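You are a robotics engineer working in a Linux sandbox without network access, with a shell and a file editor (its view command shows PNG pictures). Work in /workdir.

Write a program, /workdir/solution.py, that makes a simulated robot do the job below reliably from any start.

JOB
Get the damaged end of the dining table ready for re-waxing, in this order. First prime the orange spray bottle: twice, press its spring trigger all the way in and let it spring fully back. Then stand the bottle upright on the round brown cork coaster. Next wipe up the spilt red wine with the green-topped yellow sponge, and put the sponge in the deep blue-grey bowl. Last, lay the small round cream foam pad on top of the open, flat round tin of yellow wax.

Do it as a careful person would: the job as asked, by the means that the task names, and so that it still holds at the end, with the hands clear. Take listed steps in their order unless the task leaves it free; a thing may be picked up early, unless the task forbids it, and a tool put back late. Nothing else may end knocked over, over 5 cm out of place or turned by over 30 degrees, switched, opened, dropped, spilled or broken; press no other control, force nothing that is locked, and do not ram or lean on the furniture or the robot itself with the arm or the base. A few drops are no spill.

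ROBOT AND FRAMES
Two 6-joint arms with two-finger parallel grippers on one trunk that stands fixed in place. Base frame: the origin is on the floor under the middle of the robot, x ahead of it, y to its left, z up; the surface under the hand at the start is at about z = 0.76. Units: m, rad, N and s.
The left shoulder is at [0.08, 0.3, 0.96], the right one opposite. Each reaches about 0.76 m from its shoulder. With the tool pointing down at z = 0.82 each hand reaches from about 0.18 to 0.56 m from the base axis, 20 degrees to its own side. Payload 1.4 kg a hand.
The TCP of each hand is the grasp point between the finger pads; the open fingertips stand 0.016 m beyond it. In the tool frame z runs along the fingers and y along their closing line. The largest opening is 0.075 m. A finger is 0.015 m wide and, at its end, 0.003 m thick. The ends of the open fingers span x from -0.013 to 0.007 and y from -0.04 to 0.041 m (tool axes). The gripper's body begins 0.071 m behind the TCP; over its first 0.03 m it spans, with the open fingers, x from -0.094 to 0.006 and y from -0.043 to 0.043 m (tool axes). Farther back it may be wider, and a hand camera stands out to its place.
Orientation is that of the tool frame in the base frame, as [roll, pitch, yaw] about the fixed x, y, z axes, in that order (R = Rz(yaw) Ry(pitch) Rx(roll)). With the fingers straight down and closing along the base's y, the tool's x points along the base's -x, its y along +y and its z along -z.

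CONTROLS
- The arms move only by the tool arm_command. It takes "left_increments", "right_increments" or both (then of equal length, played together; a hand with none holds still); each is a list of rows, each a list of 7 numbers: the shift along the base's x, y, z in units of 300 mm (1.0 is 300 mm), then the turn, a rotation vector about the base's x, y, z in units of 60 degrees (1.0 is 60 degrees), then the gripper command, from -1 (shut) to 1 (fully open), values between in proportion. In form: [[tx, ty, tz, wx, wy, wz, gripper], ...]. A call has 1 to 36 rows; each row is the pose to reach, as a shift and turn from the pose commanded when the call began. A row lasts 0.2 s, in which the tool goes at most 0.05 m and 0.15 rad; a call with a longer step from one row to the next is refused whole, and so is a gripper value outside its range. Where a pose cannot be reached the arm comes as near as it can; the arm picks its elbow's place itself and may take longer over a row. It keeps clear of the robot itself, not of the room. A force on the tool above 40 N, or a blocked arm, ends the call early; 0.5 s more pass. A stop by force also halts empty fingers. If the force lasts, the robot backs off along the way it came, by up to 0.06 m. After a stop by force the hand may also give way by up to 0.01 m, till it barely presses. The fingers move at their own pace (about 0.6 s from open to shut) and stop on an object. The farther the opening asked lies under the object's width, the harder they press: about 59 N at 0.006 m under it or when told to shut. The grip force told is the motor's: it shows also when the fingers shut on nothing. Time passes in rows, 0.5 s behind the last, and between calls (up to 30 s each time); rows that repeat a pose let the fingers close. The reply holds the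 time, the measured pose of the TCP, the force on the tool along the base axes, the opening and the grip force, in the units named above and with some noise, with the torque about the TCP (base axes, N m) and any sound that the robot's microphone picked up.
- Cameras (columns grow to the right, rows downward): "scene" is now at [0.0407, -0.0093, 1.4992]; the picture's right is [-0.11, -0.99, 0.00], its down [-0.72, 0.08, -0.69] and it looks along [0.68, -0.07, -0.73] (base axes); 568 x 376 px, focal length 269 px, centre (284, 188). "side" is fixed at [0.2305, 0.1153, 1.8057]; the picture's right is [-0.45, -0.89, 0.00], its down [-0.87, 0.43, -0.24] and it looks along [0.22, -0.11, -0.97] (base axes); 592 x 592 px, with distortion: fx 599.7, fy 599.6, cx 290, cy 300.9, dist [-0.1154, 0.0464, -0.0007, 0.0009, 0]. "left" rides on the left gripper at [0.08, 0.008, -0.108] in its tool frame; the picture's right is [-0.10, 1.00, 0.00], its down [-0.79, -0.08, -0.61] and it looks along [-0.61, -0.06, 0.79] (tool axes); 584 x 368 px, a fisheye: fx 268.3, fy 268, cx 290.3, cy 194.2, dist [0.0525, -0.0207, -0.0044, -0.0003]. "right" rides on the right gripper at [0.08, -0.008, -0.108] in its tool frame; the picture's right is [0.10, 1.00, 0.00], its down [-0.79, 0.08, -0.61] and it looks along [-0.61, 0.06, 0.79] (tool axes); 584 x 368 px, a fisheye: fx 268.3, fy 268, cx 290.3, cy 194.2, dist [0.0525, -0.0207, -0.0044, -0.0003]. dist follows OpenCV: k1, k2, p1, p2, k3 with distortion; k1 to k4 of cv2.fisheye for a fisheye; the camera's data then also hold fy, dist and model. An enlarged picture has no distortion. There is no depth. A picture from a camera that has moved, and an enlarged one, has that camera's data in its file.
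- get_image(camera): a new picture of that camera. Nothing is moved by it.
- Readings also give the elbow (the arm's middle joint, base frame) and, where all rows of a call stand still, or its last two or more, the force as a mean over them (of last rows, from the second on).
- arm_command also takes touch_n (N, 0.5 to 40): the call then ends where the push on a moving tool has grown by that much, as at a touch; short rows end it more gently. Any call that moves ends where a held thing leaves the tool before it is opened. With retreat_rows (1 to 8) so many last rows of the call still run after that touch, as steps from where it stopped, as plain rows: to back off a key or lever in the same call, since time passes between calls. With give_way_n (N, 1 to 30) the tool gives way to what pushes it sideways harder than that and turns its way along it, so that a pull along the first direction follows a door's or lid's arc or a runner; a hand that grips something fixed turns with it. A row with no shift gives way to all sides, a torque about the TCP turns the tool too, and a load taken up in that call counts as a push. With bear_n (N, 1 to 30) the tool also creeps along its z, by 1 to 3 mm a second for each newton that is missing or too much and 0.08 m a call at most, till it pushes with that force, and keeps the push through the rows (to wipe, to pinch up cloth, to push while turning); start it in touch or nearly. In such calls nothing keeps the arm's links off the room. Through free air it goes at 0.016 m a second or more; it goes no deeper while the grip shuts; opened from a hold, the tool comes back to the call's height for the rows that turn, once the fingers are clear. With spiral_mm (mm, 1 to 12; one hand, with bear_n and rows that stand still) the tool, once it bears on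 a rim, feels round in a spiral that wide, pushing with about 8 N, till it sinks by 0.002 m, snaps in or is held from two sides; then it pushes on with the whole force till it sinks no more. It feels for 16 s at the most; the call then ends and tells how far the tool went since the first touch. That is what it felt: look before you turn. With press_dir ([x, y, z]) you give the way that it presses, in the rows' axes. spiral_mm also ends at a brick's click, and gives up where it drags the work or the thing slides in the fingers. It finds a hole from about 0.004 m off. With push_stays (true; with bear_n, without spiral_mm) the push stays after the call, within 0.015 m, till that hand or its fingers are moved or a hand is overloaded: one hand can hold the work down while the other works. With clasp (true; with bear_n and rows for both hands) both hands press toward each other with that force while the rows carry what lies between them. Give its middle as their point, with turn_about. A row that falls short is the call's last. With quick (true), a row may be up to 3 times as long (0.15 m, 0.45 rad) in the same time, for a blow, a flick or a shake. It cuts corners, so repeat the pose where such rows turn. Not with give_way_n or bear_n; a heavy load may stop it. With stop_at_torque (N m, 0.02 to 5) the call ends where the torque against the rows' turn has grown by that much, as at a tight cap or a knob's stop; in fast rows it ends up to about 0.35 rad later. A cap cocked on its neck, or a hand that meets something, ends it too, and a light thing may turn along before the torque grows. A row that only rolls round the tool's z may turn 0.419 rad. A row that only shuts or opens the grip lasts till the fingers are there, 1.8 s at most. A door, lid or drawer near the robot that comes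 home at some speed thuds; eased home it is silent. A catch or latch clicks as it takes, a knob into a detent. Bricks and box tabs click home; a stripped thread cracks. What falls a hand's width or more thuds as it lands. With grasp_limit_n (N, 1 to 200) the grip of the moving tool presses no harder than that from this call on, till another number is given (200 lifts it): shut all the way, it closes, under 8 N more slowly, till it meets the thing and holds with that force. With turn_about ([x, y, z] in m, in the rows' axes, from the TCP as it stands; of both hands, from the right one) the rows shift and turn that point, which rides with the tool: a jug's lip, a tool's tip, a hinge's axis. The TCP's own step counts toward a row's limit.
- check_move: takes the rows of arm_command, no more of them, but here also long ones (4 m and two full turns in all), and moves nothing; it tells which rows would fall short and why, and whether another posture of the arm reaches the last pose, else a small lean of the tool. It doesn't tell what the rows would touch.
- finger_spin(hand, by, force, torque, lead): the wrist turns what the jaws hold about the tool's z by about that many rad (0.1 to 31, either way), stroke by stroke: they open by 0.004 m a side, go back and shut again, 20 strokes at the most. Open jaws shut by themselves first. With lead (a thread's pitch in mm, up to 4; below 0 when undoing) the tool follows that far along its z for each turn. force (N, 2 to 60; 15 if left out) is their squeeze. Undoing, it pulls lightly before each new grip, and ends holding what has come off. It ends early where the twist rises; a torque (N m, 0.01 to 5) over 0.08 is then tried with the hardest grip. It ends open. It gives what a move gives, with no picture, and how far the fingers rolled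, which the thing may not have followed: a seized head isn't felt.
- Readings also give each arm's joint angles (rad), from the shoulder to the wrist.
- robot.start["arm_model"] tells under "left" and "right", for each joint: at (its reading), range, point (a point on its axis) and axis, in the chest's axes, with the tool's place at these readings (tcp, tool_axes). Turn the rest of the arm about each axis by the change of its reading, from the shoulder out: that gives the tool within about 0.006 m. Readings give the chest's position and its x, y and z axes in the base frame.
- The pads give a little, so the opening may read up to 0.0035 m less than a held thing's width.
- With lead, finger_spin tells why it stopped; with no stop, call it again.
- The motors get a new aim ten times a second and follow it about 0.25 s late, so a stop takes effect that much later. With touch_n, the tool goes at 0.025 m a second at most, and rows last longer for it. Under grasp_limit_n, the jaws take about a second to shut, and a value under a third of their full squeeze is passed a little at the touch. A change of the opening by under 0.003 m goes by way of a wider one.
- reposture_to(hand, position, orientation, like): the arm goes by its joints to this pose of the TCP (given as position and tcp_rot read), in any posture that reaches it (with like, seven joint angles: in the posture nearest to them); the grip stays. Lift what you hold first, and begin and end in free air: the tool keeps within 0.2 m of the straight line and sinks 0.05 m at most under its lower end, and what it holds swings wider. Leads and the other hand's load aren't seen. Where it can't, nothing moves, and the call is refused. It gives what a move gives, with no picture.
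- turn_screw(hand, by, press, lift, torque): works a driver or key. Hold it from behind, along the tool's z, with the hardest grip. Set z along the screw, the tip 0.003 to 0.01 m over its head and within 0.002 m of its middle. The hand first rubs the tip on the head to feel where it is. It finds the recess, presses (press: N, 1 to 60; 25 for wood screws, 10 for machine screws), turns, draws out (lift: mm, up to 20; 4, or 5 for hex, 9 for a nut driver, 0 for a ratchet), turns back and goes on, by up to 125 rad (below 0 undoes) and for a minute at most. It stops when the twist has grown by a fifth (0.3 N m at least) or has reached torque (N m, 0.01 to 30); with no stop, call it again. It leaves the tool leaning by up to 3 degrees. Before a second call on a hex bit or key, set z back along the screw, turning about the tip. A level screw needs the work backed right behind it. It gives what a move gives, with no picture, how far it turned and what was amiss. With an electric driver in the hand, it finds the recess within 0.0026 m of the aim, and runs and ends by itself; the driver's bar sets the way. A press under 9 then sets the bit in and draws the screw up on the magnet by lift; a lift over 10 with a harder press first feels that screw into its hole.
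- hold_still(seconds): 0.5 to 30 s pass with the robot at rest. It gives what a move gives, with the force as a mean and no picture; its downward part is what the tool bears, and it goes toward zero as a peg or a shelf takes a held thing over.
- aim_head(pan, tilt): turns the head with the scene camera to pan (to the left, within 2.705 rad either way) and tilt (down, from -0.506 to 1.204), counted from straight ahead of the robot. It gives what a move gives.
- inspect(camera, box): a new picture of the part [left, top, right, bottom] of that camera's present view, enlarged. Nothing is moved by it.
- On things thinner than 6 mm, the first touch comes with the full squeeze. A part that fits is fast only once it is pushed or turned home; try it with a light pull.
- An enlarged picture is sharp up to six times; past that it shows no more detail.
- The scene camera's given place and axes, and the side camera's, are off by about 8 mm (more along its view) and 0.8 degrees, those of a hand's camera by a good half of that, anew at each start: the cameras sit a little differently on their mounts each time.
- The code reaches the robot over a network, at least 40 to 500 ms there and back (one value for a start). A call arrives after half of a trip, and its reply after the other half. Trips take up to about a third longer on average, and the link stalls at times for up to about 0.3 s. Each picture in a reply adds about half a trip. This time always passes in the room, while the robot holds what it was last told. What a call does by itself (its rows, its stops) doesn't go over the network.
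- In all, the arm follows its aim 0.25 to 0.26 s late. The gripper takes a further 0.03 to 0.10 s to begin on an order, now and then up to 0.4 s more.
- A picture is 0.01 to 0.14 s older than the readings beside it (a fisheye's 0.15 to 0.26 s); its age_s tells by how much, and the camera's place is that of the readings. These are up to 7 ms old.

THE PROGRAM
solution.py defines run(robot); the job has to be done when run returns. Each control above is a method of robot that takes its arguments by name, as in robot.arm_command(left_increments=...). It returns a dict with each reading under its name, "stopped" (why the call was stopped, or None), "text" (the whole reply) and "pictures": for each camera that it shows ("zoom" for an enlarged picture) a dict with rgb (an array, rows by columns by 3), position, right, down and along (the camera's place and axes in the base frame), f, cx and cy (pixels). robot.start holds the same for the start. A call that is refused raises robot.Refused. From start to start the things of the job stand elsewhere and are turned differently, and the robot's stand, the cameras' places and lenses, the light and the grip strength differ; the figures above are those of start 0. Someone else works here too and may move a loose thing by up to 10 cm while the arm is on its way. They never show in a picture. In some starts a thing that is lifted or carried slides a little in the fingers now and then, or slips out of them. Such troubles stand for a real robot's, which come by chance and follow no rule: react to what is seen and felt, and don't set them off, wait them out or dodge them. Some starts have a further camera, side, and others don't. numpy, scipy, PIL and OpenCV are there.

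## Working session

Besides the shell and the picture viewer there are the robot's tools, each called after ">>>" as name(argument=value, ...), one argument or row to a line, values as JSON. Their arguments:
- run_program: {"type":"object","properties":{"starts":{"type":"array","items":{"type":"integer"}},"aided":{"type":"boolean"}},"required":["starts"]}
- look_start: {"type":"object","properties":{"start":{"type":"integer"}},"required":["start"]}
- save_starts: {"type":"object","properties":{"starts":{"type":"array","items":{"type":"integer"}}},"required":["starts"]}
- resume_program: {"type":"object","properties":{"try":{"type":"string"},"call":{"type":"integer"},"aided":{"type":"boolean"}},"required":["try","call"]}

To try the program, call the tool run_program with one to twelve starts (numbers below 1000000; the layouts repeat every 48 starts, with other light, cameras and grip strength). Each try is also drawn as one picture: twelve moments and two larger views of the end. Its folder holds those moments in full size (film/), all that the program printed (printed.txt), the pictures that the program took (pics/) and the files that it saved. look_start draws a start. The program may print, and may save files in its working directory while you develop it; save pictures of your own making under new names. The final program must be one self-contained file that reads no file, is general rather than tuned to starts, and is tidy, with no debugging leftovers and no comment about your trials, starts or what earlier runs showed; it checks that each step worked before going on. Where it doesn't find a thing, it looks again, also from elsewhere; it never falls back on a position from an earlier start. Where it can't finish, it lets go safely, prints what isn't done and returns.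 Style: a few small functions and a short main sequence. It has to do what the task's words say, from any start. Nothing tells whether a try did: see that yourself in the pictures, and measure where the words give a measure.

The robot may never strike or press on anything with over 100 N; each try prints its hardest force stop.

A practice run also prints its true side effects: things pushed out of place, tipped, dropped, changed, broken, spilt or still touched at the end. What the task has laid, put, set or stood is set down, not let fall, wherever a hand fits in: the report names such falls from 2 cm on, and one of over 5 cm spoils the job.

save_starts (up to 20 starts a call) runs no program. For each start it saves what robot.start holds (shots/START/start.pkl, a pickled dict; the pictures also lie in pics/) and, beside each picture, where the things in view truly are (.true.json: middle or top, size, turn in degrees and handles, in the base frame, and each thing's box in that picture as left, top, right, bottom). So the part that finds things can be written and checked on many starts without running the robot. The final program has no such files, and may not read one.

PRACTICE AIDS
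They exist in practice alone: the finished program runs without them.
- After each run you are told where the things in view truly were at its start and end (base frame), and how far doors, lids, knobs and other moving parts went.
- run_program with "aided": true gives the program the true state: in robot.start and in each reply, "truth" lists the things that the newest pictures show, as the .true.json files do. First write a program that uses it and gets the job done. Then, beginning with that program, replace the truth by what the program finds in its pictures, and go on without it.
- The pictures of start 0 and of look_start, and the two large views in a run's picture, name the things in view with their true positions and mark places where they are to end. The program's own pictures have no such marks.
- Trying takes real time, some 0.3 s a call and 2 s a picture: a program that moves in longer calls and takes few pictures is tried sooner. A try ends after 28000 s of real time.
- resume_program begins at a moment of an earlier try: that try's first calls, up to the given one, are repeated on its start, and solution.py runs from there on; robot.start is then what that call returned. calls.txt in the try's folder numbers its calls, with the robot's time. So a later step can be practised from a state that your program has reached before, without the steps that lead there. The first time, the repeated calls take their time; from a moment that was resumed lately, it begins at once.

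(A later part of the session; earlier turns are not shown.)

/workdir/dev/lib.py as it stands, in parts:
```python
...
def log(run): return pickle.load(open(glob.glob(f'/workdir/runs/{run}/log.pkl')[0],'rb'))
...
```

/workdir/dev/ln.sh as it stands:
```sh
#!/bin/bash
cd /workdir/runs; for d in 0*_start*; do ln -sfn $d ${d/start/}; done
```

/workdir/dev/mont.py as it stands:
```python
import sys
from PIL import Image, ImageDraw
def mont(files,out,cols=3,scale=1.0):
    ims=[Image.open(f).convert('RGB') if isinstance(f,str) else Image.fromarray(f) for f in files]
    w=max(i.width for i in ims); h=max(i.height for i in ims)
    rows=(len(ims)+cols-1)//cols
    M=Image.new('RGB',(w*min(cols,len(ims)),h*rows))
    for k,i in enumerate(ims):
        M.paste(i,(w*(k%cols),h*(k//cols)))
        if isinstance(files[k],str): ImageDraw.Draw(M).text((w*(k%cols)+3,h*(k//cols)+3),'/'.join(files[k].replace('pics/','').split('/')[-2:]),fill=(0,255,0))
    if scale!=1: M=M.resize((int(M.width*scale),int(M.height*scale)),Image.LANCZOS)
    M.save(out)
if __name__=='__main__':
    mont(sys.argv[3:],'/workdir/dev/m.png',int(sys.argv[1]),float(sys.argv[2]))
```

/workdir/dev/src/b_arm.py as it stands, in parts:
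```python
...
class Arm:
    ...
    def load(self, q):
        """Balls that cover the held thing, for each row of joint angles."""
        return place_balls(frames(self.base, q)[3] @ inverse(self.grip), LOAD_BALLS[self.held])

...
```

```bash
cd /workdir/dev && ./ln.sh; ls; wc -l src/*; cat src/b_arm.py
```

```text
bsearch.py
btrk.pkl
btrk.py
build.sh
c_view.bak
common.py
e1.py
ed.py
elb.py
ev.sh
exp.py
f0.txt
f1.txt
feas.py
feas2.py
feas3.py
feas_new.txt
fin.py
final.py
first.py
flex.py
gaps.sh
held.py
inhand.py
jq.py
jumps.py
kin.py
lag.py
lib.py
ln.sh
m.png
m0.png
m1.png
mont.py
mounts.pkl
pic.py
pinchfit.py
plan_test.py
relief.pkl
research.py
retrk.py
rounds.pkl
roundset.py
scores.py
soft.pkl
soft.py
sp1.py
sp2.py
sp3.py
spotev.py
spy.py
src
src_ctx2
src_ctx3
src_ctx4
src_ctx5
t.py
t1x.py
t2.py
t2.sh
tb.py
tb.sh
tr.sh
trk.py
trkev.py
trkset.pkl
trkset.py
vis.py
x_look.py
x_over.py
   58 src/a_geom.py
   67 src/b0_shapes.py
  166 src/b_arm.py
   70 src/c_view.py
   61 src/d_calib.py
   76 src/e_fit.py
   73 src/f_spot.py
  215 src/g_scene.py
  149 src/h_plan.py
  133 src/i_handle.py
  165 src/j_steps.py
 1233 total
# ---------------------------------------------------------------- the arm

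UPPER_ARM, FOREARM, WRIST, ELBOW_KINK = 0.264, 0.2523, 0.0739, 0.24
TOOL = np.array([0.044, 0, 0.1665])
JOINT_LOW = np.array([-2.3, -1.45, 0.58, -1.51, -1.42, -2.0])
JOINT_HIGH = np.array([2.3, 2.0, 2.9, 1.51, 1.42, 2.0])
STIFFNESS = np.array([80, 80, 80, 10, 10, 10])
REST = np.array([0, -0.8, 1.95, -0.2, 0, 0])
FINGER_BALLS = np.array([(0, -1, 11, 5), (1, 0, -2, 5), (-13, 0, -2, 5), (0, 4, -20, 6), (-15, 4, -20, 6), (-30, 4, -20, 6),
                         (-3, 9, -38, 9), (-22, 9, -38, 9), (-43, 7, -38, 9), (-5, 12, -55, 12), (-25, 12, -57, 12),
                         (-45, 12, -59, 12), (-68, 10, -62, 12)]) / 1000
HAND_BALLS = np.array([(x, y, -82, 17) for x in (-8, -44, -80) for y in (-28, 0, 28)] + [
    (-44, 0, -115, 36), (-44, 0, -160, 40), (15, 0, -124, 12), (40, 0, -124, 12), (65, 0, -124, 12)]) / 1000
LINK_BALLS = [np.array([(x, 0, z, radius) for x, z, radius in link]) / 1000 for link in (
    [(-35, 0, 40)], [(0, 135, 40), (0, 200, 40), (0, 264, 45)],
    [(-22, 50, 55), (-17, 100, 50), (-12, 140, 45), (-8, 180, 41), (-4, 215, 38), (0, 252, 40)])]


def frames(base, q):
    """Frames of upper arm, forearm, wrist and tool for rows of joint angles."""
    q = np.atleast_2d(q)
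    upper = pose(base) @ turn("z", q[:, 0]) @ shift(x=0.02) @ turn("y", q[:, 1])
    fore = upper @ shift(z=UPPER_ARM) @ turn("y", q[:, 2] - ELBOW_KINK)
    wrist = fore @ shift(z=FOREARM) @ turn("y", q[:, 3] + ELBOW_KINK) @ shift(z=WRIST)
    return upper, fore, wrist, wrist @ turn("x", q[:, 4]) @ turn("z", q[:, 5]) @ pose(TOOL)


def joints(base, tools):
    tools = np.reshape(tools, (-1, 4, 4))
    x, y, z = (tools[:, :3, 3] - tools[:, :3, :3] @ TOOL - base).T
    yaw = np.arctan2(y, x)
    R = turn("z", -yaw) @ tools
    pitch = np.arctan2(R[:, 0, 2], R[:, 2, 2]) % (2 * np.pi)
    out, up = np.hypot(x, y) - 0.02 - WRIST * np.sin(pitch), z - WRIST * np.cos(pitch)
    bend = np.arccos(np.clip((out ** 2 + up ** 2 - UPPER_ARM ** 2 - FOREARM ** 2) / (2 * UPPER_ARM * FOREARM), -1, 1))
    lean = np.arctan2(out, up) - np.arctan2(FOREARM * np.sin(bend), UPPER_ARM + FOREARM * np.cos(bend))
    return np.stack([yaw, lean, bend + ELBOW_KINK, pitch - lean - bend - ELBOW_KINK,
                     -np.arcsin(np.clip(R[:, 1, 2], -1, 1)), np.arctan2(R[:, 1, 0], R[:, 1, 1])], 1)


def joint_room(q):
    return np.minimum(q - JOINT_LOW, JOINT_HIGH - q).min(-1)


def within_limits(q):
    """The nearest posture that the joints allow."""
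    short = np.maximum(JOINT_LOW[2] - q[..., 2:3], 0)
    return np.clip(q + short * np.array([0, -0.49, 1, -0.51, 0, 0]), JOINT_LOW + 1e-4, JOINT_HIGH - 1e-4)


def place_balls(poses, balls):
    centres = np.einsum("nij,kj->nki", poses[:, :3, :3], balls[:, :3]) + poses[:, None, :3, 3]
    return np.concatenate([centres, np.broadcast_to(balls[:, 3:], centres.shape[:2] + (1,))], -1)


def eased(count):
    """Fractions of a way that start and end gently."""
    t = np.arange(1, count + 1)[:, None] / count
    return t * t * (3 - 2 * t)


def straight(corners, step):
    """Poses along straight lines from corner to corner, without the first."""
    legs = []
    for start, goal in zip(corners, corners[1:]):
        move, spin = between(start, goal)
        steps = max(length(move) / step, length(spin) / min(0.14, 6 * step))
        part = eased(1 if steps < 1 else int(1.5 * steps) + 1)
        legs.append(pose(start[:3, 3] + part * move, Rotation.from_rotvec(part * spin).as_matrix() @ start[:3, :3]))
    return np.concatenate(legs)


class Arm:
    def __init__(self, robot, side):
        self.robot, self.side = robot, side
        self.base = np.array([0.06, 0.3 if side == "left" else -0.3, 0.96])
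        self.note(robot.start)
        self.aim, self.opening, self.heard = self.tool, self.gap, ""
        self.mount, self.bias = np.eye(4), np.eye(4)
        self.held = self.grip = self.weight = None

    def note(self, reply):
        read = lambda key: reply[f"{self.side}_{key}"]
        self.tool = pose(read("position"), Rotation.from_euler("xyz", read("tcp_rot")).as_matrix())
        self.q = joints(self.base, self.tool)[0]
        self.gap = read("finger_gap")

    def balls(self, q):
        """Balls (x, y, z, radius) that cover the arm, fingertips first, for each row of joint angles."""
        upper, fore, wrist, tool = frames(self.base, q)
        finger = FINGER_BALLS + [0, self.gap / 2, 0, 0]
        camera = [0.091, 0.03 * self.base[1], -0.122, 0.016]
        hand = np.vstack([np.hstack([finger, finger * [1, -1, 1, 1]]).reshape(-1, 4), HAND_BALLS, camera])
        parts = zip((tool, wrist, upper, fore), (hand, *LINK_BALLS))
        return np.concatenate([place_balls(*part) for part in parts], 1)

    def load(self, q):
        """Balls that cover the held thing, for each row of joint angles."""
        return place_balls(frames(self.base, q)[3] @ inverse(self.grip), LOAD_BALLS[self.held])

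    def posture(self, poses):
        """The joint angles that come nearest to each of the tool poses."""
        return within_limits(joints(self.base, poses))

    def nearest(self, poses):
        return frames(self.base, self.posture(poses))[3]

    def holds(self):
        return self.held is not None and HELD_WIDTH[self.held][0] < self.gap < HELD_WIDTH[self.held][1]

    def send(self, poses, **options):
        """One call. Returns the number of the pose at which it ended and, if that was early, why."""
        move, spin = between(self.aim, poses)
        rows = np.c_[move / 0.3, spin / (np.pi / 3), np.full(len(move), np.clip(2 * self.opening / OPEN - 1, -1, 1))]
        reply = self.robot.arm_command(**{f"{self.side}_increments": rows.tolist()}, **options)
        self.note(reply)
        self.heard += reply["text"]
        stop = reply["stopped"] or "".join(re.findall("out of reach.*", reply["text"]))
        row = int([*re.findall(r"row (\d+)", stop), len(rows)][0]) - 1
        self.aim = self.tool if reply["stopped"] else [self.aim, *poses][row + (not stop)]
        return row, stop

    def play(self, poses, **options):
        """Go through the poses, or as near to them as the joints allow. A sliding load or a sagging arm is no reason to stop."""
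        poses, stops = self.nearest(poses), 0
        while len(poses):
            poses = straight([self.aim, *poses], 0.045)
            row, stop = self.send(poses[:36], **options)
            lag, poses, stops = between(self.tool, poses[row])[0], poses[row + (not stop):], stops + bool(stop)
            if "robot's body" in stop:
                self.send(straight([self.aim, shift(0.03, 0, 0.005) @ self.aim], 0.015))
            if self.held and not self.holds():
                raise Trouble(f"the {self.held} is not held well")
            if stops > 4 or stop and not ("left the tool" in stop or "blocked" in stop and lag[2] > 0.85 * length(lag)):
                raise Trouble(stop)

    def line(self, goal, step=0.02, **options):
        self.play(straight([self.aim, goal], step), **options)

    def bearing(self, poses):
        """The aims at which the soft joints hold the tool, with its load, in these poses."""
        q = self.posture(poses)
        height = lambda q: (frames(self.base, q)[3] @ inverse(self.grip) @ [0, 0, 0.07, 1])[:, 2]
        levers = np.stack([height(q + change) - height(q) for change in 0.01 * np.eye(6)], 1) / 0.01
        return frames(self.base, q + self.weight * levers / STIFFNESS)[3]

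    def settle(self, goal, within=0.0015, step=0.015, tries=6):
        """The soft joints stop short, so the aim is corrected until the readings meet the goal."""
        for gain in (1, 0.8, 0.8, 0.7, 0.6, 0.6)[:tries]:
            move, spin = between(self.tool, goal)
            if length(move) < within and length(spin) < 0.03:
                break
            spin = spin if gain == 1 else spin * (length(spin) > 0.03)
            self.line(pose(self.aim[:3, 3] + gain * move, Rotation.from_rotvec(spin).as_matrix() @ self.aim[:3, :3]), step)

    def jaws(self, opening, force=200):
        """Open or shut the fingers and wait until they stand still."""
        self.opening = opening
        for _ in range(6):
            before = self.gap
            with contextlib.suppress(Trouble):
                self.play([self.aim] * 2, grasp_limit_n=force)
            if min(abs(self.gap - before), abs(self.gap - opening) / 3) < 0.0006:
                break
```

```bash
cd /workdir/dev && cat src/h_plan.py src/i_handle.py
```

```text
# ---------------------------------------------------------------- planning

JOINT_SWEEP = np.array([1.5, 1.5, 1.2, 1, 1, 1])
SWINGS = np.array([(yaw, -0.6, 0, 0, 0, 0) for yaw in (0, 0.2, -0.2)])
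PACE = {None: 0.036, "bottle": 0.012, "sponge": 0.02, "pad": 0.02}


def obstacles(scene, arm, ignore=()):
    """A search tree of columns under all that stands on the table, with the robot's plate (and its margin), pole and other arm."""
    tops = [scene.clutter]
    for name in set(scene.places) - {*ignore, arm.held}:
        for _, points in SHAPES[name]:
            inner = points if name == "bowl" else (points[::2, None] + points[1::2]).reshape(-1, 3) / 2
            tops.append(carry(scene.places[name], np.vstack([points, inner])))
    thin = lambda points: np.unique(np.round(points / 0.006), axis=0) * 0.006
    columns = (thin(np.vstack(tops)) - np.outer(np.arange(0, 0.3, 0.012), [0, 0, 1])[:, None]).reshape(-1, 3)
    plate = np.mgrid[-0.1:0.186:0.015, -0.442:0.444:0.015, 0.86:0.906:0.015].reshape(3, -1).T
    other = next(each for each in scene.arms if each is not arm)
    balls = np.vstack([other.balls(other.q)[0], [*other.base, 0.05], [(-0.045, 0, z, 0.04) for z in np.arange(0.9, 1.5, 0.05)]])
    return cKDTree(np.vstack([thin(columns[columns[:, 2] > TABLE]), plate, skin(balls)]))


def clearance(tree, arm, q):
    """The least distance from the arm and its load to the obstacles, and from the arm to the table, per posture."""
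    balls = arm.balls(q)
    above = (balls[:, 12:, 2] - balls[:, 12:, 3]).min(1) - TABLE
    if arm.held:
        balls = np.concatenate([balls, arm.load(q)], 1)
    apart = np.minimum(tree.query(balls[..., :3], distance_upper_bound=0.12)[0], 0.12) - balls[..., 3]
    return np.minimum(apart.min(1), 1.5 * above)


def awkwardness(tree, arm, tools):
    """A cost for each tool pose, which grows near obstacles and joint limits and is infinite past them."""
    q = joints(arm.base, tools)
    room, cost = joint_room(q), np.full(len(q), np.inf)
    if (room > 0).any():
        apart = clearance(tree, arm, q[room > 0])
        cost[room > 0] = np.where(apart > -0.02, 5 * np.maximum(1 - apart / 0.04, 0) ** 3, np.inf)
    return (cost + np.maximum(1 - room / 0.25, 0) ** 2).reshape(np.shape(tools)[:-2])


def joint_path(corners, step=0.09):
    return np.concatenate([a + (b - a) * eased(int(length((b - a) * JOINT_SWEEP) / step) + 1) for a, b in zip(corners, corners[1:])])


def routes(arm, start, goal):
    """Ways between two postures: arches of the joints and, with a load, level ways at several heights."""
    over = lambda q: [q, *arm.posture(shift(z=np.array([0.08, 0.18, 0.3])) @ frames(arm.base, q)[3]), *within_limits(q + SWINGS)]
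    ways = [joint_path([start, a, b, goal], 2.5 * PACE[arm.held]) for a in over(start) for b in over(goal)]
    A, B = frames(arm.base, [start, goal])[3]
    for z in max(A[2, 3], B[2, 3]) + np.array([0, 0.02, 0.04, 0.07, 0.11, 0.16]) if arm.held else ():
        ways.append(arm.posture(straight([A, shift(z=z - A[2, 3]) @ A, shift(z=z - B[2, 3]) @ B, B], PACE[arm.held])))
    return [np.vstack([start, way]) for way in ways]


def judge(tree, arm, way):
    """A way's cost, and how far it cuts into the room that its ends leave. A load is best carried level and low."""
    apart = clearance(tree, arm, way)
    effort, cut = 1 + 60 * np.maximum(1 - apart / 0.06, 0) ** 3, min(apart[0], apart[-1], 0.015) - apart.min()
    if arm.held:
        low = (arm.load(way) @ [0, 0, 1, -1]).min(1) - TABLE
        slant = 1 - (frames(arm.base, way)[3] @ inverse(arm.grip))[:, 2, 2]
        effort, cut = effort + 20 * low + 30 * WEIGHTS[arm.held] * slant, max(cut, min(low[0], low[-1], 0.03) - low.min() - 0.002)
    return effort[1:] @ length(np.diff(way, axis=0) * JOINT_SWEEP) + 1000 * max(cut, 0), cut


def travel(scene, arm, goal):
    """Move the hand to the joint angles by the best of the ways."""
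    tree = obstacles(scene, arm, ["coaster"])
    ways = routes(arm, within_limits(arm.q), goal)
    costs, cuts = np.transpose([judge(tree, arm, way) for way in ways])
    best = costs.argmin()
    dbg("travel", best, costs[best], cuts[best], clearance(tree, arm, ways[best]).min())
    if cuts[best] > 0.02 and goal is not REST:
        raise Trouble(f"the {arm.side} hand's way is blocked")
    tools = frames(arm.base, ways[best])[3]
    arm.play(arm.bearing(tools) if arm.held else tools)


def lean(heading, tilt, side=0):
    """Tool axes that point along a heading, tilted up from straight down and leant to the side (degrees)."""
    return turn("z", np.radians(heading)) @ turn("x", np.radians(side)) @ turn("y", np.radians(180 - tilt))


def options(rows):
    """Columns of rows: (tool pose in the thing's frame, that pose once the jaws have squared the thing, cost)."""
    return tuple(map(np.array, zip(*rows)))


def pinch(heading, tilt, camera_up):
    """The fingers reach past collar and trigger from the side: one under the spray head's tail, the other a little higher."""
    axes = lean(0, tilt) @ turn("z", np.pi * camera_up)
    corner, slope = (0.0065, 90 - tilt) if camera_up else (-0.005, 130 - tilt)
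    middle = shift(0.015, 0, 0.177 - 0.012 * np.tan(np.radians(slope))) @ turn("y", -0.06) @ turn("z", np.radians(heading))
    tool = middle @ shift(0.017, 0, -0.017 * np.tan(np.radians(slope))) @ axes @ shift(-corner, 0, -0.016)
    return tool, tool, max(0, slope - 35) ** 2 / 150


TIP = shift(z=-0.016)
PINCHES = options(pinch(heading, tilt, up) for heading in (90, -90)
                  for up, tilts in ((False, (80, 85, 90, 95)), (True, (45, 52, 60, 70, 80))) for tilt in tilts)
GRIPS = {
    "bottle": options((shift(z=0.207) @ lean(heading + skew, tilt), shift(z=0.207) @ lean(heading, tilt), abs(tilt - 40) / 100 + (skew / 14) ** 2)
                      for heading in (0, 180) for tilt in range(-10, 91, 10) for skew in range(-24, 25, 12)),
    "sponge": options((tool, tool, abs(side / 13) ** 3 + (tilt / 60) ** 2)
                      for heading in (0, 180) for tilt in range(-20, 50, 10) for side in range(-24, 25, 8)
                      for tool in [shift(z=0.009 + abs(side) / 3000) @ lean(heading, tilt, side) @ TIP]),
    "pad": options((tool, tool, (tilt / 60) ** 2 + (short / 8) ** 2) for heading in range(0, 360, 6)
                   for tilt, short, height in ((10, 0, 6), (25, 0, 6), (37, 0, 6), (45, 0, 7), (49, 0, 8), (52, 5, 10), (55, 10, 12), (55, 17, 12))
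                   for tool in [turn("z", np.radians(heading)) @ shift((tilt / 10 - short) / 1000, 0, height / 1000) @ lean(0, tilt) @ TIP]),
}


def stand_off(grips):
    return shift(z=-0.07 if grips is PINCHES else -0.05)


def resting(place, headings=24, slack=False):
    """Poses in which a thing may come to rest at a place, and their costs. With slack it may lie a little short and aslant."""
    spins = turn("z", np.arange(headings) * 2 * np.pi / headings)
    rows = [(pose(place) @ spin, 0) for spin in spins]
    for y in (0.3, -0.3) if slack else ():
        outward = turn("z", np.arctan2(place[1] - y, place[0] - 0.06))
        rows += [(pose(place) @ outward @ shift(-short, 0, 0.003) @ turn("y", -0.12) @ spin, 0.5 + (short / 0.008) ** 2)
                 for short in (0, 0.007, 0.014) for spin in spins]
    return options(rows)


def grip_costs(scene, arm, name, places, grips, goals):
    """Cost of each grip (columns) on the thing at each place (rows), with that of bringing it to each of the goals."""
    tree = obstacles(scene, arm, [name, "coaster"] + ["tin"] * (name == "pad"))
    tools, squared, cost = grips
    for poses, extra in goals:
        cost = cost + (awkwardness(tree, arm, poses[:, None] @ squared) + extra[:, None]).min(0)
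    tools, tree = places[:, None] @ tools, tree if places[0, 2, 3] > TABLE + 0.01 else obstacles(scene, arm, [name])
    return cost + awkwardness(tree, arm, tools) + 0.5 * awkwardness(tree, arm, tools @ stand_off(grips))


def free_places(scene, arm, name):
    """Poses on the bare table among the things of the job."""
    known = np.array([place[:3, 3] for place in scene.places.values()])
    points = np.vstack([np.linspace(a, b, 9) for a, b in itertools.product(known, known)])
    points = np.vstack([scene.places[name][:3, 3], points[np.unique(np.round(points[:, :2] / 0.04), axis=0, return_index=True)[1]]])
    points = np.array([(*point[:2], TABLE) for point in points if scene.on_table(point, 0.06)])
    room = np.minimum(obstacles(scene, arm, [name]).query(points)[0], cKDTree(scene.spill).query(points)[0] + 0.01)
    return np.concatenate([resting(point, 1 if name == "pad" else 12)[0] for point in points[room >= min(0.075, room.max())]])


# ---------------------------------------------------------------- handling

DETOUR = 2.5
LIFT = {"bottle": 0.038, "sponge": 0.018, "pad": 0.018}
HOVER = {"bottle": 0.034, "sponge": 0.115, "pad": 0.025}
SQUEEZE = {"bottle": 200, "sponge": 10, "pad": 5}


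def reach_for(scene, name, grips, goals=(), may_move=True):
    """Bring an open hand round a thing. Where no hand could do the work from there, the thing is first set down elsewhere."""
    costs = lambda places, *work: np.array([grip_costs(scene, arm, name, places, *work) for arm in scene.arms])
    place = find(scene, name)
    direct = costs(place[None], grips, goals)[:, 0]
    dbg("direct", direct.min(1))
    if may_move and direct.min() > DETOUR:
        places = free_places(scene, scene.arms[0], name)
        tools, squared, cost = GRIPS[name]
        moving = (costs(place[None], (tools, None, cost / 3), ()) + costs(places, (squared, None, 0), ())).min((0, 2))
        move, spin = between(place, places)
        total = moving + costs(places, grips, goals).min((0, 2)) + 2 * length(move) + 0.2 * length(spin) * (name != "pad")
        dbg("relay", total.min(), places[total.argmin()][:3, 3])
        if total.min() + DETOUR < direct.min():
            goal = resting(places[total.argmin(), :3, 3]) if name == "pad" else options([(places[total.argmin()], 0)])
            arm = pick_up(scene, name, [goal], may_move=False)
            set_down(scene, arm, bring(scene, arm, goal, LIFT[name]))
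            return reach_for(scene, name, grips, goals, may_move=False)
    if direct.min() == np.inf:
        raise Trouble(f"no hand reaches the {name} and where it must go")
    which, k = np.unravel_index(direct.argmin(), direct.shape)
    arm, grip = scene.arms[which], grips[0][k]
    dbg("grip", name, arm.side, k, joints(arm.base, place @ grip))
    travel(scene, arm, joints(arm.base, place @ grip @ stand_off(grips))[0])
    if scene.failures < 3 and moved(scene, name):
        raise Trouble(f"the {name} has been moved")
    close_in(scene, arm, name, grip, grips is PINCHES)
    arm.grip, arm.bias = grips[1][k], pose(between(place @ grip, scene.places[name] @ grip)[0])
    return arm


def close_in(scene, arm, name, grip, square):
    """Take the open fingers round the thing, guided by the hand's camera; with square, also level with it as it is seen.

    The hand is turned from where it is read, so shifts are made along the thing's axes as the head saw them."""
    place = known = scene.places[name]
    for distance, within, reach in ((0.05, 0.006, 0.04), (0.035, 0.002, 0.012)):
        arm.settle(place @ grip @ shift(z=-distance), within)
        seen = track(scene, arm, name, place, grip[:3, 3], reach)
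        if seen is None:
            raise Trouble(f"the {name} is no longer where it was seen")
        place = seen if square else upright(seen, grip[:3, 3])
    move = known[:3, :3] @ place[:3, :3].T @ between(arm.tool, place @ grip)[0]
    goal = pose(arm.tool[:3, 3] + move, (place @ grip)[:3, :3])
    scene.places[name] = pose(between(known @ grip, goal)[0]) @ known
    arm.settle(goal, 0.002, 0.008)


def holder(scene, name):
    return next((arm for arm in scene.arms if arm.held == name), None)


def pick_up(scene, name, goals, may_move=True):
    """Grip and lift the thing, and learn from the arm's sag how heavily it bears."""
    arm = reach_for(scene, name, GRIPS[name], goals, may_move)
    arm.jaws(0, SQUEEZE[name])
    arm.held, arm.weight, lifted = name, WEIGHTS[name], shift(z=LIFT[name]) @ arm.tool
    if not arm.holds():
        raise Trouble(f"the fingers did not close on the {name}")
    peek(scene, arm)
    aim = arm.bearing(lifted)[0]
    arm.line(aim, 0.01)
    arm.settle(lifted, 0.008, 0.01)
    arm.weight *= np.clip(((arm.aim - arm.tool)[2, 3] - 0.014) / (aim - lifted)[2, 3], 1, 1.4)
    return arm


def bring(scene, arm, goal, hover):
    """Carry the held thing to just over the best of the goal's poses; returns the tool's pose for that one."""
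    tree, tools = obstacles(scene, arm, ["coaster"] + ["tin"] * (arm.held == "pad")), goal[0] @ arm.grip
    costs = awkwardness(tree, arm, tools) + 0.5 * awkwardness(tree, arm, arm.nearest(shift(z=hover) @ tools))
    costs += goal[1] + 0.3 * length(between(arm.tool, tools)[1])
    tool = tools[costs.argmin()]
    dbg("bring", costs.min(), joints(arm.base, tool), arm.bias[:3, 3])
    if costs.min() == np.inf:
        raise Trouble(f"the {arm.held} cannot be brought to its place with this grip")
    travel(scene, arm, arm.posture(shift(z=hover) @ tool)[0])
    return arm.bias @ tool


def step_aside(scene, arm, point):
    """Carry the held thing out of the head's line of sight to the point."""
    over = np.r_[point[:2], (arm.tool @ inverse(arm.grip))[2, 3]]
    poses = np.concatenate([resting(over + offset, 12)[0] for offset in rings((10, 130), (10, 200), (100, 200))[::3]])
    sight = cKDTree(np.linspace(point, HEAD, 80))
    hiding = np.maximum(0.06 - clearance(sight, arm, arm.posture(poses @ arm.grip)), 0)
    bring(scene, arm, (poses, 200 * hiding + 5 * length(poses[:, :3, 3] - over)), 0)


def set_down(scene, arm, tool):
    """Lower the held thing until the arm no longer bears it, let go and withdraw."""
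    arm.settle(shift(z=0.012) @ tool, 0.004, 0.01, 2 if arm.held == "sponge" else 4)
    peek(scene, arm)
    if arm.held == "bottle":
        arm.play(straight([arm.aim, arm.bearing(tool)[0], tool], 0.006))
    else:
        arm.line(shift(z=max(0.003 + tool[2, 3] - arm.tool[2, 3], -0.013)) @ arm.aim, 0.005)
    withdraw(scene, arm)


def withdraw(scene, arm):
    """Open the hand, draw it up or back, whichever is freer, and raise the arm."""
    if arm.held:
        scene.places[arm.held], arm.held = inverse(arm.bias) @ arm.tool @ inverse(arm.grip), None
    arm.jaws(OPEN)
    exits = arm.nearest(shift(z=np.array([0.045, 0.025, 0])) @ arm.tool @ shift(z=np.array([0, -0.025, -0.05])))
    apart = clearance(obstacles(scene, arm), arm, joints(arm.base, exits))
    arm.line(exits[np.minimum(apart, 0.015).argmax()], 0.012)
    travel(scene, arm, REST)


def let_go(scene):
    """Set down whatever is still held on the nearest bare spot, and raise the arms."""
    for arm in scene.arms:
        with contextlib.suppress(Trouble):
            if arm.holds():
                places = free_places(scene, arm, arm.held)[:, None] @ resting(np.zeros(3), 24 if arm.held == "pad" else 1)[0]
                places = places.reshape(-1, 4, 4)
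                set_down(scene, arm, bring(scene, arm, (places, 10 * length(between(arm.tool, places)[0])), LIFT[arm.held]))
        for _ in range(3):
            with contextlib.suppress(Trouble):
                if length(arm.q - REST) > 0.6:
                    withdraw(scene, arm)
```

```bash
cd /workdir/dev && cat src/j_steps.py; cat tb.sh ev.sh t2.sh build.sh
```

```text
# ---------------------------------------------------------------- the job

def prime_bottle(scene):
    """Pinch trigger and collar together twice, then slip the fingers out the way they came."""
    if scene.presses < 2:
        arm = reach_for(scene, "bottle", PINCHES)
        while scene.presses < 2 and press(scene, arm):
            scene.presses += 1
        straddle(scene, arm, 0.001)
        arm.line(pose(-0.07 * (scene.places["bottle"] @ arm.grip)[:3, 2]) @ arm.aim, 0.008)
        travel(scene, arm, REST)
    if scene.presses < 2:
        raise Trouble("the trigger did not go all the way in")


def straddle(scene, arm, rise):
    """Centre the open fingers about trigger and collar, which a squeeze may have shifted, at rise above the grip's height."""
    for _ in range(3):
        expected, axes = arm.tool @ inverse(arm.grip), scene.places["bottle"][:3, :3]
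        seen = track(scene, arm, "bottle", expected, COLLAR, 0.015)
        if seen is None:
            break
        off = carry(inverse(expected) @ seen, COLLAR) - COLLAR
        scene.places["bottle"] = pose(carry(expected, COLLAR) + axes @ (off - COLLAR), axes)
        move = axes @ (off[0], 0, off[2] + rise)
        dbg("straddle", off)
        if length(move) < 0.0025:
            break
        arm.settle(pose(move) @ arm.tool, 0.0015, 0.005)


def press(scene, arm):
    """Squeeze and open fully; tells whether the pump clicked at the end of its stroke."""
    straddle(scene, arm, 0.006)
    arm.heard = ""
    arm.jaws(0, 26)
    pressed = "click" in arm.heard
    dbg("press", arm.gap, pressed)
    peek(scene, arm)
    arm.jaws(OPEN)
    return pressed


def home(scene, name):
    """The poses in which the thing may end on its support, and their costs."""
    support, height = HOMES[name]
    place = scene.places[support] if support in scene.places else find(scene, support)
    poses, costs = resting(np.r_[place[:2, 3], TABLE + height], slack=name == "pad")
    return poses, costs + ([hindrance(scene, place) for place in poses] if name == "bottle" else 0)


def hindrance(scene, place):
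    """How awkward it is to reach the pad, the tin and the spill with the bottle standing so."""
    trial = copy.copy(scene)
    trial.places, trial.clutter = {"bottle": place}, scene.clutter[:0]
    spots = [shift(z=0.021 * (name == "tin")) @ scene.places[name] for name in ("pad", "tin") if name in scene.places]
    tools, _, cost = GRIPS["pad"]
    return sum(min(15, *((awkwardness(obstacles(trial, arm), arm, spot @ tools) + cost).min() for arm in scene.arms)) for spot in spots)


def at_home(scene, name, within):
    off = length((find(scene, name) - find(scene, HOMES[name][0]))[:2, 3])
    dbg("at home", name, off)
    return off < within


def put_home(scene, name, within):
    """Set the thing down on or in its support, unless it is there already."""
    if not holder(scene, name) and at_home(scene, name, within):
        return
    arm = holder(scene, name) or pick_up(scene, name, [home(scene, name)])
    set_down(scene, arm, hover_home(scene, arm))
    if not at_home(scene, name, within):
        raise Trouble(f"the {name} did not come to rest in the middle of the {HOMES[name][0]}")


def hover_home(scene, arm):
    """Hold the thing over its support, following that if it has been moved; returns the tool's pose for setting it down."""
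    support = HOMES[arm.held][0]
    top = np.array([0, 0, BLOBS[support][1]])
    for last_try in (False, False, True):
        tool = bring(scene, arm, home(scene, arm.held), HOVER[arm.held])
        expected = arm.bias @ scene.places[support]
        if last_try or not moved(scene, support):
            seen = expected if last_try or support == "coaster" else track(scene, arm, support, expected, top)
            if seen is not None:
                break
        step_aside(scene, arm, scene.places[support][:3, 3])
        find(scene, support)
    x, y, z = carry(seen, top) - carry(expected, top)
    tool = shift(x, y, np.clip(z / 2, -0.005, 0.004)) @ tool
    arm.settle(shift(z=HOVER[arm.held]) @ tool, 0.008)
    return tool


def scrub(scene, arm, wine, depth):
    """Press the sponge on the table and draw it to and fro over the wine, keeping off the things around."""
    middle = (wine.min(0) + wine.max(0)) / 2
    tool = bring(scene, arm, resting(middle), LIFT["sponge"])
    axes = (tool @ inverse(arm.grip))[:3, :3]
    half = np.maximum(abs((wine - middle) @ axes).max(0), 0.03) + 0.005
    zigzag = [pose(axes @ (half * (x, y * (-1) ** lane, 0))) for lane, x in enumerate(np.linspace(-1, 1, 5)) for y in (-1, 1)]
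    grid = level_grid((0, 0), 0.1, 0.005, 0).reshape(-1, 3)
    q = joints(arm.base, pose(grid) @ inverse(arm.bias) @ tool)
    room = np.minimum(clearance(obstacles(scene, arm), arm, within_limits(q)), joint_room(q))
    free = grid[room >= min(0.012, room.max())]
    way = free[cKDTree(free).query(straight([pose(), *zigzag, pose()], 0.015)[:, :3, 3])[1]]
    dbg("scrub", middle, half, way.min(0), way.max(0))
    arm.play(straight([arm.aim, *(pose(way - (0, 0, depth)) @ tool)], 0.02))
    peek(scene, arm)
    arm.line(shift(z=0.03 + depth) @ arm.aim)


def wine_left(scene):
    """The wine that shows at the wiped place; where much of that place is hidden, the hidden part counts too."""
    middle = scene.spill.mean(0)
    view = scene.hide_things(scene.close_up(scene.look_toward(middle), middle, 0.13), "spill")
    wine, hidden = wine_in(view, middle), sample(view.open, view.pixels(scene.spill[None]))[0] < 0.5
    dbg("wine left", len(wine), hidden.mean())
    return np.vstack([wine[cKDTree(scene.spill).query(wine)[0] < 0.02], scene.spill[hidden & (hidden.mean() > 0.2)]])


def wipe_spill(scene):
    """Scrub, each time a little harder, until no more than a few drops show."""
    wine = wine_left(scene) if scene.wipes else scene.spill
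    while len(wine) > min(20 * scene.wipes ** 1.5, 150):
        if scene.wipes == 6:
            raise Trouble("some wine is left")
        arm = holder(scene, "sponge") or pick_up(scene, "sponge", [resting(wine.mean(0)), home(scene, "sponge")])
        scrub(scene, arm, wine, min(0.008 + 0.003 * scene.wipes, 0.017))
        scene.wipes += 1
        step_aside(scene, arm, scene.spill.mean(0))
        wine = wine_left(scene)


STEPS = {
    "look the table over": survey,
    "prime the bottle": prime_bottle,
    "stand the bottle on the coaster": lambda scene: put_home(scene, "bottle", 0.016),
    "find the spill": lambda scene: find(scene, "spill"),
    "wipe up the wine": wipe_spill,
    "put the sponge in the bowl": lambda scene: put_home(scene, "sponge", 0.04),
    "lay the pad on the tin": lambda scene: put_home(scene, "pad", 0.02),
    "leave the bottle standing on the coaster": lambda scene: put_home(scene, "bottle", 0.022),
}


def achieve(scene, step):
    for scene.failures in range(6):
        try:
            STEPS[step](scene)
            return True
        except (Trouble, scene.robot.Refused) as trouble:
            print(f"Trying to {step}: {trouble}")
            dbg("TROUBLE", trouble)
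            let_go(scene)
    return False


def run(robot):
    scene = Scene(robot)
    left = list(itertools.dropwhile(lambda step: achieve(scene, step), STEPS))
    print("Not done: " + "; ".join(left) if left else "The job is done.")
#!/bin/bash
# tb.sh run before: compact trace ahead of each trouble
for n in $(awk '/^[0-9]/{n=$1} /TROUBLE/{print n}' ../runs/$1/trace.txt | sed -n "${3:-1,9}p"); do ./ev.sh $1 0 $n | grep "# grip" | tail -1; ./t2.sh $1 $((n-${2:-4})) $((n+${4:-0})) | cut -c1-125; echo; done
#!/bin/bash
# ev.sh run [from to]: events only, with call numbers
awk -v a=${2:-0} -v b=${3:-9999} '/^[0-9]/{n=$1; w=$3; if(/!!/&&!/out of reach/&&n>=a&&n<=b){x=$0; sub(/.*!!/,"!!",x); print n,w,x}; next} n>=a&&n<=b{ if($1=="T"){ if($2!=last||n>lastn+3){print n,w,$0}; last=$2; lastn=n} else print n,$0}' /workdir/runs/$1/trace.txt | grep -v "# search\|# travel\|# fingers\|T trig" | sed 's/array//g; s/(([^)]*), ([^)]*))//; s/  */ /g; s/\[ /[/g; s/ \]/]/g; s/\b0\././g' | cut -c1-130
#!/bin/bash
./tr.sh $1 $2 $3 135 | grep -v "# search\|>track \|T trig" | sed -E 's/^([0-9]+) [0-9.]+ ([a-z_]+>)*([a-z_]+>[a-z_]+) /\1 \3 /; s/gap //; s/ lim=200//; s/\(\([^)]*\), \([^)]*\)\)//'
#!/bin/bash
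# build.sh [extra file]: development build with the call trace
cd /workdir/dev; cat src/*.py $1 spy.py > ../solution.py; python3 -m py_compile ../solution.py
```

```bash
cd /workdir/dev && ./tb.sh 028_83456 8 2,3 2; cat ../runs/028_83456/printed.txt | cut -c1-250 | head -20; cat tr.sh; cat spy.py
```

```text
180 # grip sponge right 30 [[.242 .66 1.753 .354 .007 -.373]]
 # track bowl [.001 -.003 -.001] [-2. -1. .] .957 .427
214 settle>line R n16 d[6.1 -1.3 -102.9] p[.608 -.31 .827] F[.1 -.4 2.3] .0392/6.5 
215 settle>line R n1 d[-.5 1. -4.6] p[.608 -.31 .822] F[1.2 .6 1.4] .0392/6.7 
217 set_down>line R n3 d[. . -10.] p[.609 -.309 .812] F[6.6 -.2 1.5] .0392/6.8 
218 withdraw>jaws R n2 d[. . .] p[.608 -.31 .809] F[4.1 .2 .1] .0752/.1
219 withdraw>line R n7 d[.9 -.8 50.7] p[.606 -.309 .844] F[-2.8 -.1 -2.1] .0752/.1 
 # travel 48 35.907 .0 .01
220 withdraw>travel R n36 d[-374.1 -28.9 608.3] p[.236 -.338 1.461] F[1. -2.2 -.6] .0752/.1 
221 withdraw>travel R n36 d[-328.9 154. -435.1] p[.142 -.292 1.376] F[-1.8 .2 3.5] .0752/.1 !! ['right hand out of r
 # TROUBLE out of reach, approached as far as the arm can: row 10 (row 10: joint 4 at its end (1 is at the shoulder); short b
222 withdraw>jaws R n23 d[-319.4 238.5 -126.6] p[.144 -.292 1.372] F[.6 .2 1.8] .0752/.0 !! ['right hand out o
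223 withdraw>line R n36 d[-321.6 298. -77.1] p[.143 -.292 1.37] F[-.1 .6 1.7] .0752/.0 !! ['right hand out of reach, a

245 # grip pad right 26 [[.353 1.254 .73 .513 .023 .031]]
 # at home pad .218
 # direct [14.041 inf]
 # relay 11.295 [.631 -.047 .76]
 # direct [11.004 .542]
 # grip pad right 26 [[.353 1.254 .73 .513 .023 .031]]
 # travel 45 43.201 .001 .009
246 reach_for>travel R n36 d[-119.7 41. -44.2] p[.139 -.285 1.357] F[-1.2 -1.1 2.8] .0752/.1 !! ['right hand out of r
 # TROUBLE out of reach, approached as far as the arm can: row 2 (row 2: joint 4 at its end (1 is at the shoulder); short by 
247 withdraw>jaws R n23 d[-315.8 254.1 -89.9] p[.137 -.284 1.356] F[-.5 .3 2.1] .0752/.0 !! ['right hand out o
248 withdraw>line R n36 d[-302.5 293.2 -73.2] p[.137 -.283 1.353] F[-1.5 -.6 3.2] .0752/.0 !! ['right hand out of reac

Trying to stand the bottle on the coaster: the bottle did not come to rest in the middle of the coaster
Trying to put the sponge in the bowl: out of reach, approached as far as the arm can: row 10 (row 10: joint 4 at its end (1 is at the shoulder); short by 0.007 m and 0.035 rad)
Trying to lay the pad on the tin: out of reach, approached as far as the arm can: row 2 (row 2: joint 4 at its end (1 is at the shoulder); short by 0.009 m and 0.035 rad)
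Trying to lay the pad on the tin: out of reach, approached as far as the arm can: row 2 (row 2: joint 4 at its end (1 is at the shoulder); short by 0.01 m and 0.035 rad)
Trying to lay the pad on the tin: out of reach, approached as far as the arm can: row 2 (row 2: joint 4 at its end (1 is at the shoulder); short by 0.01 m and 0.052 rad)
Trying to lay the pad on the tin: out of reach, approached as far as the arm can: row 2 (row 2: joint 4 at its end (1 is at the shoulder); short by 0.012 m and 0.052 rad)
Trying to lay the pad on the tin: out of reach, approached as far as the arm can: row 2 (row 2: joint 4 at its end (1 is at the shoulder); short by 0.013 m and 0.052 rad)
Trying to lay the pad on the tin: out of reach, approached as far as the arm can: row 1 (row 1: joint 4 at its end (1 is at the shoulder); short by 0.004 m and 0.017 rad)
Not done: lay the pad on the tin; leave the bottle standing on the coaster
#!/bin/bash
# tr.sh run from to : compact trace
awk -v a=${2:-0} -v b=${3:-9999} '/^[0-9]/{n=$1} n>=a&&n<=b' /workdir/runs/$1/trace.txt | grep -v "inspect\|aim_head\|get_image" | sed 's/  */ /g; s/\[ /[/g; s/ \]/]/g; s/grasp_limit_n/lim/; s/array//g; s/\b0\././g' | cut -c1-${4:-170}

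import pickle as _pickle, sys as _sys, traceback as _tb, time as _time
_LOG=[]; _F=open('trace.txt','w')
np.set_printoptions(precision=3,suppress=True,linewidth=200)
def dbg(*a):
    a=[round(float(x),3) if isinstance(x,(float,np.floating)) else x for x in a]
    print('   #',*a,file=_F,flush=True)
def keep(tag,x):
    _LOG.append((tag,x))
def peek(scene,arm):
    scene.robot.get_image(camera=arm.side)
_SHORT={'small spray bottle':'bot','small spray bottle trigger':'trig','sponge':'spo','slop bowl':'bowl','round foam wax pad':'pad','furniture wax tin':'tin','coaster':'coa'}
_SEEN={}
def _truth(r):
    for t in r.get('truth',[]):
        n=_SHORT.get(t['name'])
        if not n: continue
        x=[t['now']] if 'now' in t else [t.get('centre',t.get('top')),t.get('yaw'),t.get('tilt'),t.get('top_z')]
        x=[a for a in x if a is not None]; k=(n,'top' in t)
        if _SEEN.get(k,x)!=x: print('      T',n,*x,file=_F)
        _SEEN[k]=x
class _Spy:
    def __init__(s,robot):
        s._r=robot; s.start=robot.start; s.Refused=robot.Refused; s.n=0; s.last=robot.start
        _LOG.append(('start',robot.start))
    def __getattr__(s,name):
        f=getattr(s._r,name)
        def g(**kw):
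            st=[fr.name for fr in _tb.extract_stack()[:-1] if 'solution' in fr.filename and fr.name not in('run','_run','<module>','<lambda>','<listcomp>','play','send')]
            r=f(**kw); s.n+=1
            if 'time_s' in r: s.last=r
            r2=dict(r); r2['n']=s.n; r2['stack']=st; r2['kw']=kw; r2['state']={k:v for k,v in s.last.items() if k.startswith(('left_','right_'))}
            _LOG.append((name,r2))
            line='%d %s %s'%(s.n,r.get('time_s',''),'>'.join(st[-3:]))
            if name=='arm_command':
                for side in ('left','right'):
                    if side+'_increments' in kw:
                        rows=kw[side+'_increments']
                        line+=' %s n%d d%s p%s F%s gap %.4f/%.1f'%(side[0].upper(),len(rows),np.round(np.array(rows[-1][:3])*300,1),np.array(r[side+'_position']),np.array(r[side+'_contact_force']),r[side+'_finger_gap'],r[side+'_grasp_force'])
                line+=' '+' '.join('%s=%s'%x for x in kw.items() if 'increments' not in x[0])
            else: line+=' %s %s'%(name,' '.join('%s=%s'%(k,np.round(v,2) if not isinstance(v,str) else v) for k,v in kw.items()))
            if name not in('inspect','get_image'):
                extra=[l for l in r['text'].split('\n') if not l.startswith(('time_s','left_','right_','chest','head pan','left joints','right joints','stops so far'))]
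                if extra or r['stopped']: line+=' !! %s %s'%(r['stopped'] or '',extra or '')
            print(line,file=_F,flush=True); _truth(r)
            return r
        return g
_run=run
def run(robot):
    try: _run(_Spy(robot))
    finally:
        dbg('cpu',_time.process_time())
        _pickle.dump(_LOG,open('log.pkl','wb'))
```

```bash
cd /workdir/dev && cat lib.py | head -40; cat > /tmp/a.py <<'E'
import pickle,numpy as np,sys
sys.path.insert(0,'/workdir/dev')
np.set_printoptions(precision=3,suppress=True,linewidth=200)
L=pickle.load(open('/workdir/runs/028_83456/log.pkl','rb'))
for t,r in L:
    if t=='arm_command' and 218<=r['n']<=224:
        print(r['n'],r['right_joint angles'],r['right_position'],r['right_tcp_rot'],[l for l in r['text'].split('\n') if 'reach' in l])
E
python3 /tmp/a.py
```

```text
import glob, pickle, sys
for f in sorted(glob.glob('/workdir/dev/src/*.py')): exec(compile(open(f).read(),f,'exec'))
from mont import mont
np.set_printoptions(precision=3,suppress=True,linewidth=180)
def log(run): return pickle.load(open(glob.glob(f'/workdir/runs/{run}/log.pkl')[0],'rb'))
def truths(L):
    T={}
    for _,r in L:
        for t in (r.get('truth',[]) if isinstance(r,dict) else []):
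            if 'top' in t and t['name']=='coaster': t['centre']=t['top']
            if 'centre' in t: T.setdefault(t['name'],t)
    return T
def draw(view,parts,T,im=None,col=(0,255,0),k=1):
    im=cv2.resize(view.rgb,None,fx=k,fy=k,interpolation=cv2.INTER_CUBIC) if im is None else im
    p,n,c=outline(view,parts,T); s=(view.pixels(carry(T,p))+0.5)*k-0.5
    for a in np.round(s).astype(int):
        if 0<=a[1]<im.shape[0] and 0<=a[0]<im.shape[1]: im[a[1],a[0]]=col
    return im
def tool_of(st,side): return pose(st[side+'_position'],Rotation.from_euler('xyz',st[side+'_tcp_rot']).as_matrix())
def show(A,B):
    m,s=between(A,B); return '%s mm %s deg'%(np.round(m*1000,1),np.round(np.degrees(s),1))
NAMES={'bottle':'small spray bottle','sponge':'sponge','bowl':'slop bowl','pad':'round foam wax pad','tin':'furniture wax tin','coaster':'coaster'}
def true_pose(t):
    c=t['centre']
    if 'bottle' in t['name']: return shift(c[0],c[1],t['foot_top_z'][0])@turn('z',np.radians(t['yaw']+180))@shift(x=-0.0085)
    return shift(c[0],c[1],TABLE)
def pics(L,cam): return [r['pictures'][cam] for t,r in L if t!='start' and isinstance(r,dict) and cam in r.get('pictures',{})]
def dbg(*a): pass
def keep(*a): pass
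218 [-0.007, 1.03, 0.0, 0.972, 0.791, 1.415, -0.792] [0.6078, -0.3096, 0.8093] [-2.99, 0.351, -2.302] []
219 [-0.007, 1.016, 0.0, 0.857, 0.939, 1.417, -0.792] [0.6057, -0.3093, 0.8439] [-3.004, 0.339, -2.305] []
220 [-0.157, -0.813, 0.0, 1.599, 0.175, 1.555, -0.281] [0.236, -0.3375, 1.4608] [-0.389, 0.901, -0.62] []
221 [-0.215, -0.572, 0.0, 0.675, 1.524, 1.36, -0.232] [0.1418, -0.2921, 1.3757] [-1.815, 1.344, -1.813] ['right hand out of reach, approached as far as the arm can: row 10 (row 10: joint 4 at its end (1 is at the shoulder); short by 0.007 m and 0.035 rad)']
222 [-0.211, -0.578, 0.0, 0.693, 1.524, 1.36, -0.232] [0.1436, -0.2924, 1.3723] [-1.875, 1.344, -1.866] ['right hand out of reach, approached as far as the arm can: row 2 (row 2: joint 4 at its end (1 is at the shoulder); short by 0.008 m and 0.035 rad)']
223 [-0.209, -0.583, 0.0, 0.702, 1.529, 1.358, -0.227] [0.1426, -0.2916, 1.3696] [-1.921, 1.347, -1.909] ['right hand out of reach, approached as far as the arm can: row 2 (row 2: joint 4 at its end (1 is at the shoulder); short by 0.008 m and 0.035 rad)']
224 [-0.209, -0.599, 0.0, 0.726, 1.527, 1.354, -0.223] [0.1408, -0.2903, 1.3662] [-1.951, 1.351, -1.936] ['right hand out of reach, approached as far as the arm can: row 2 (row 2: joint 4 at its end (1 is at the shoulder); short by 0.009 m and 0.035 rad)']
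```

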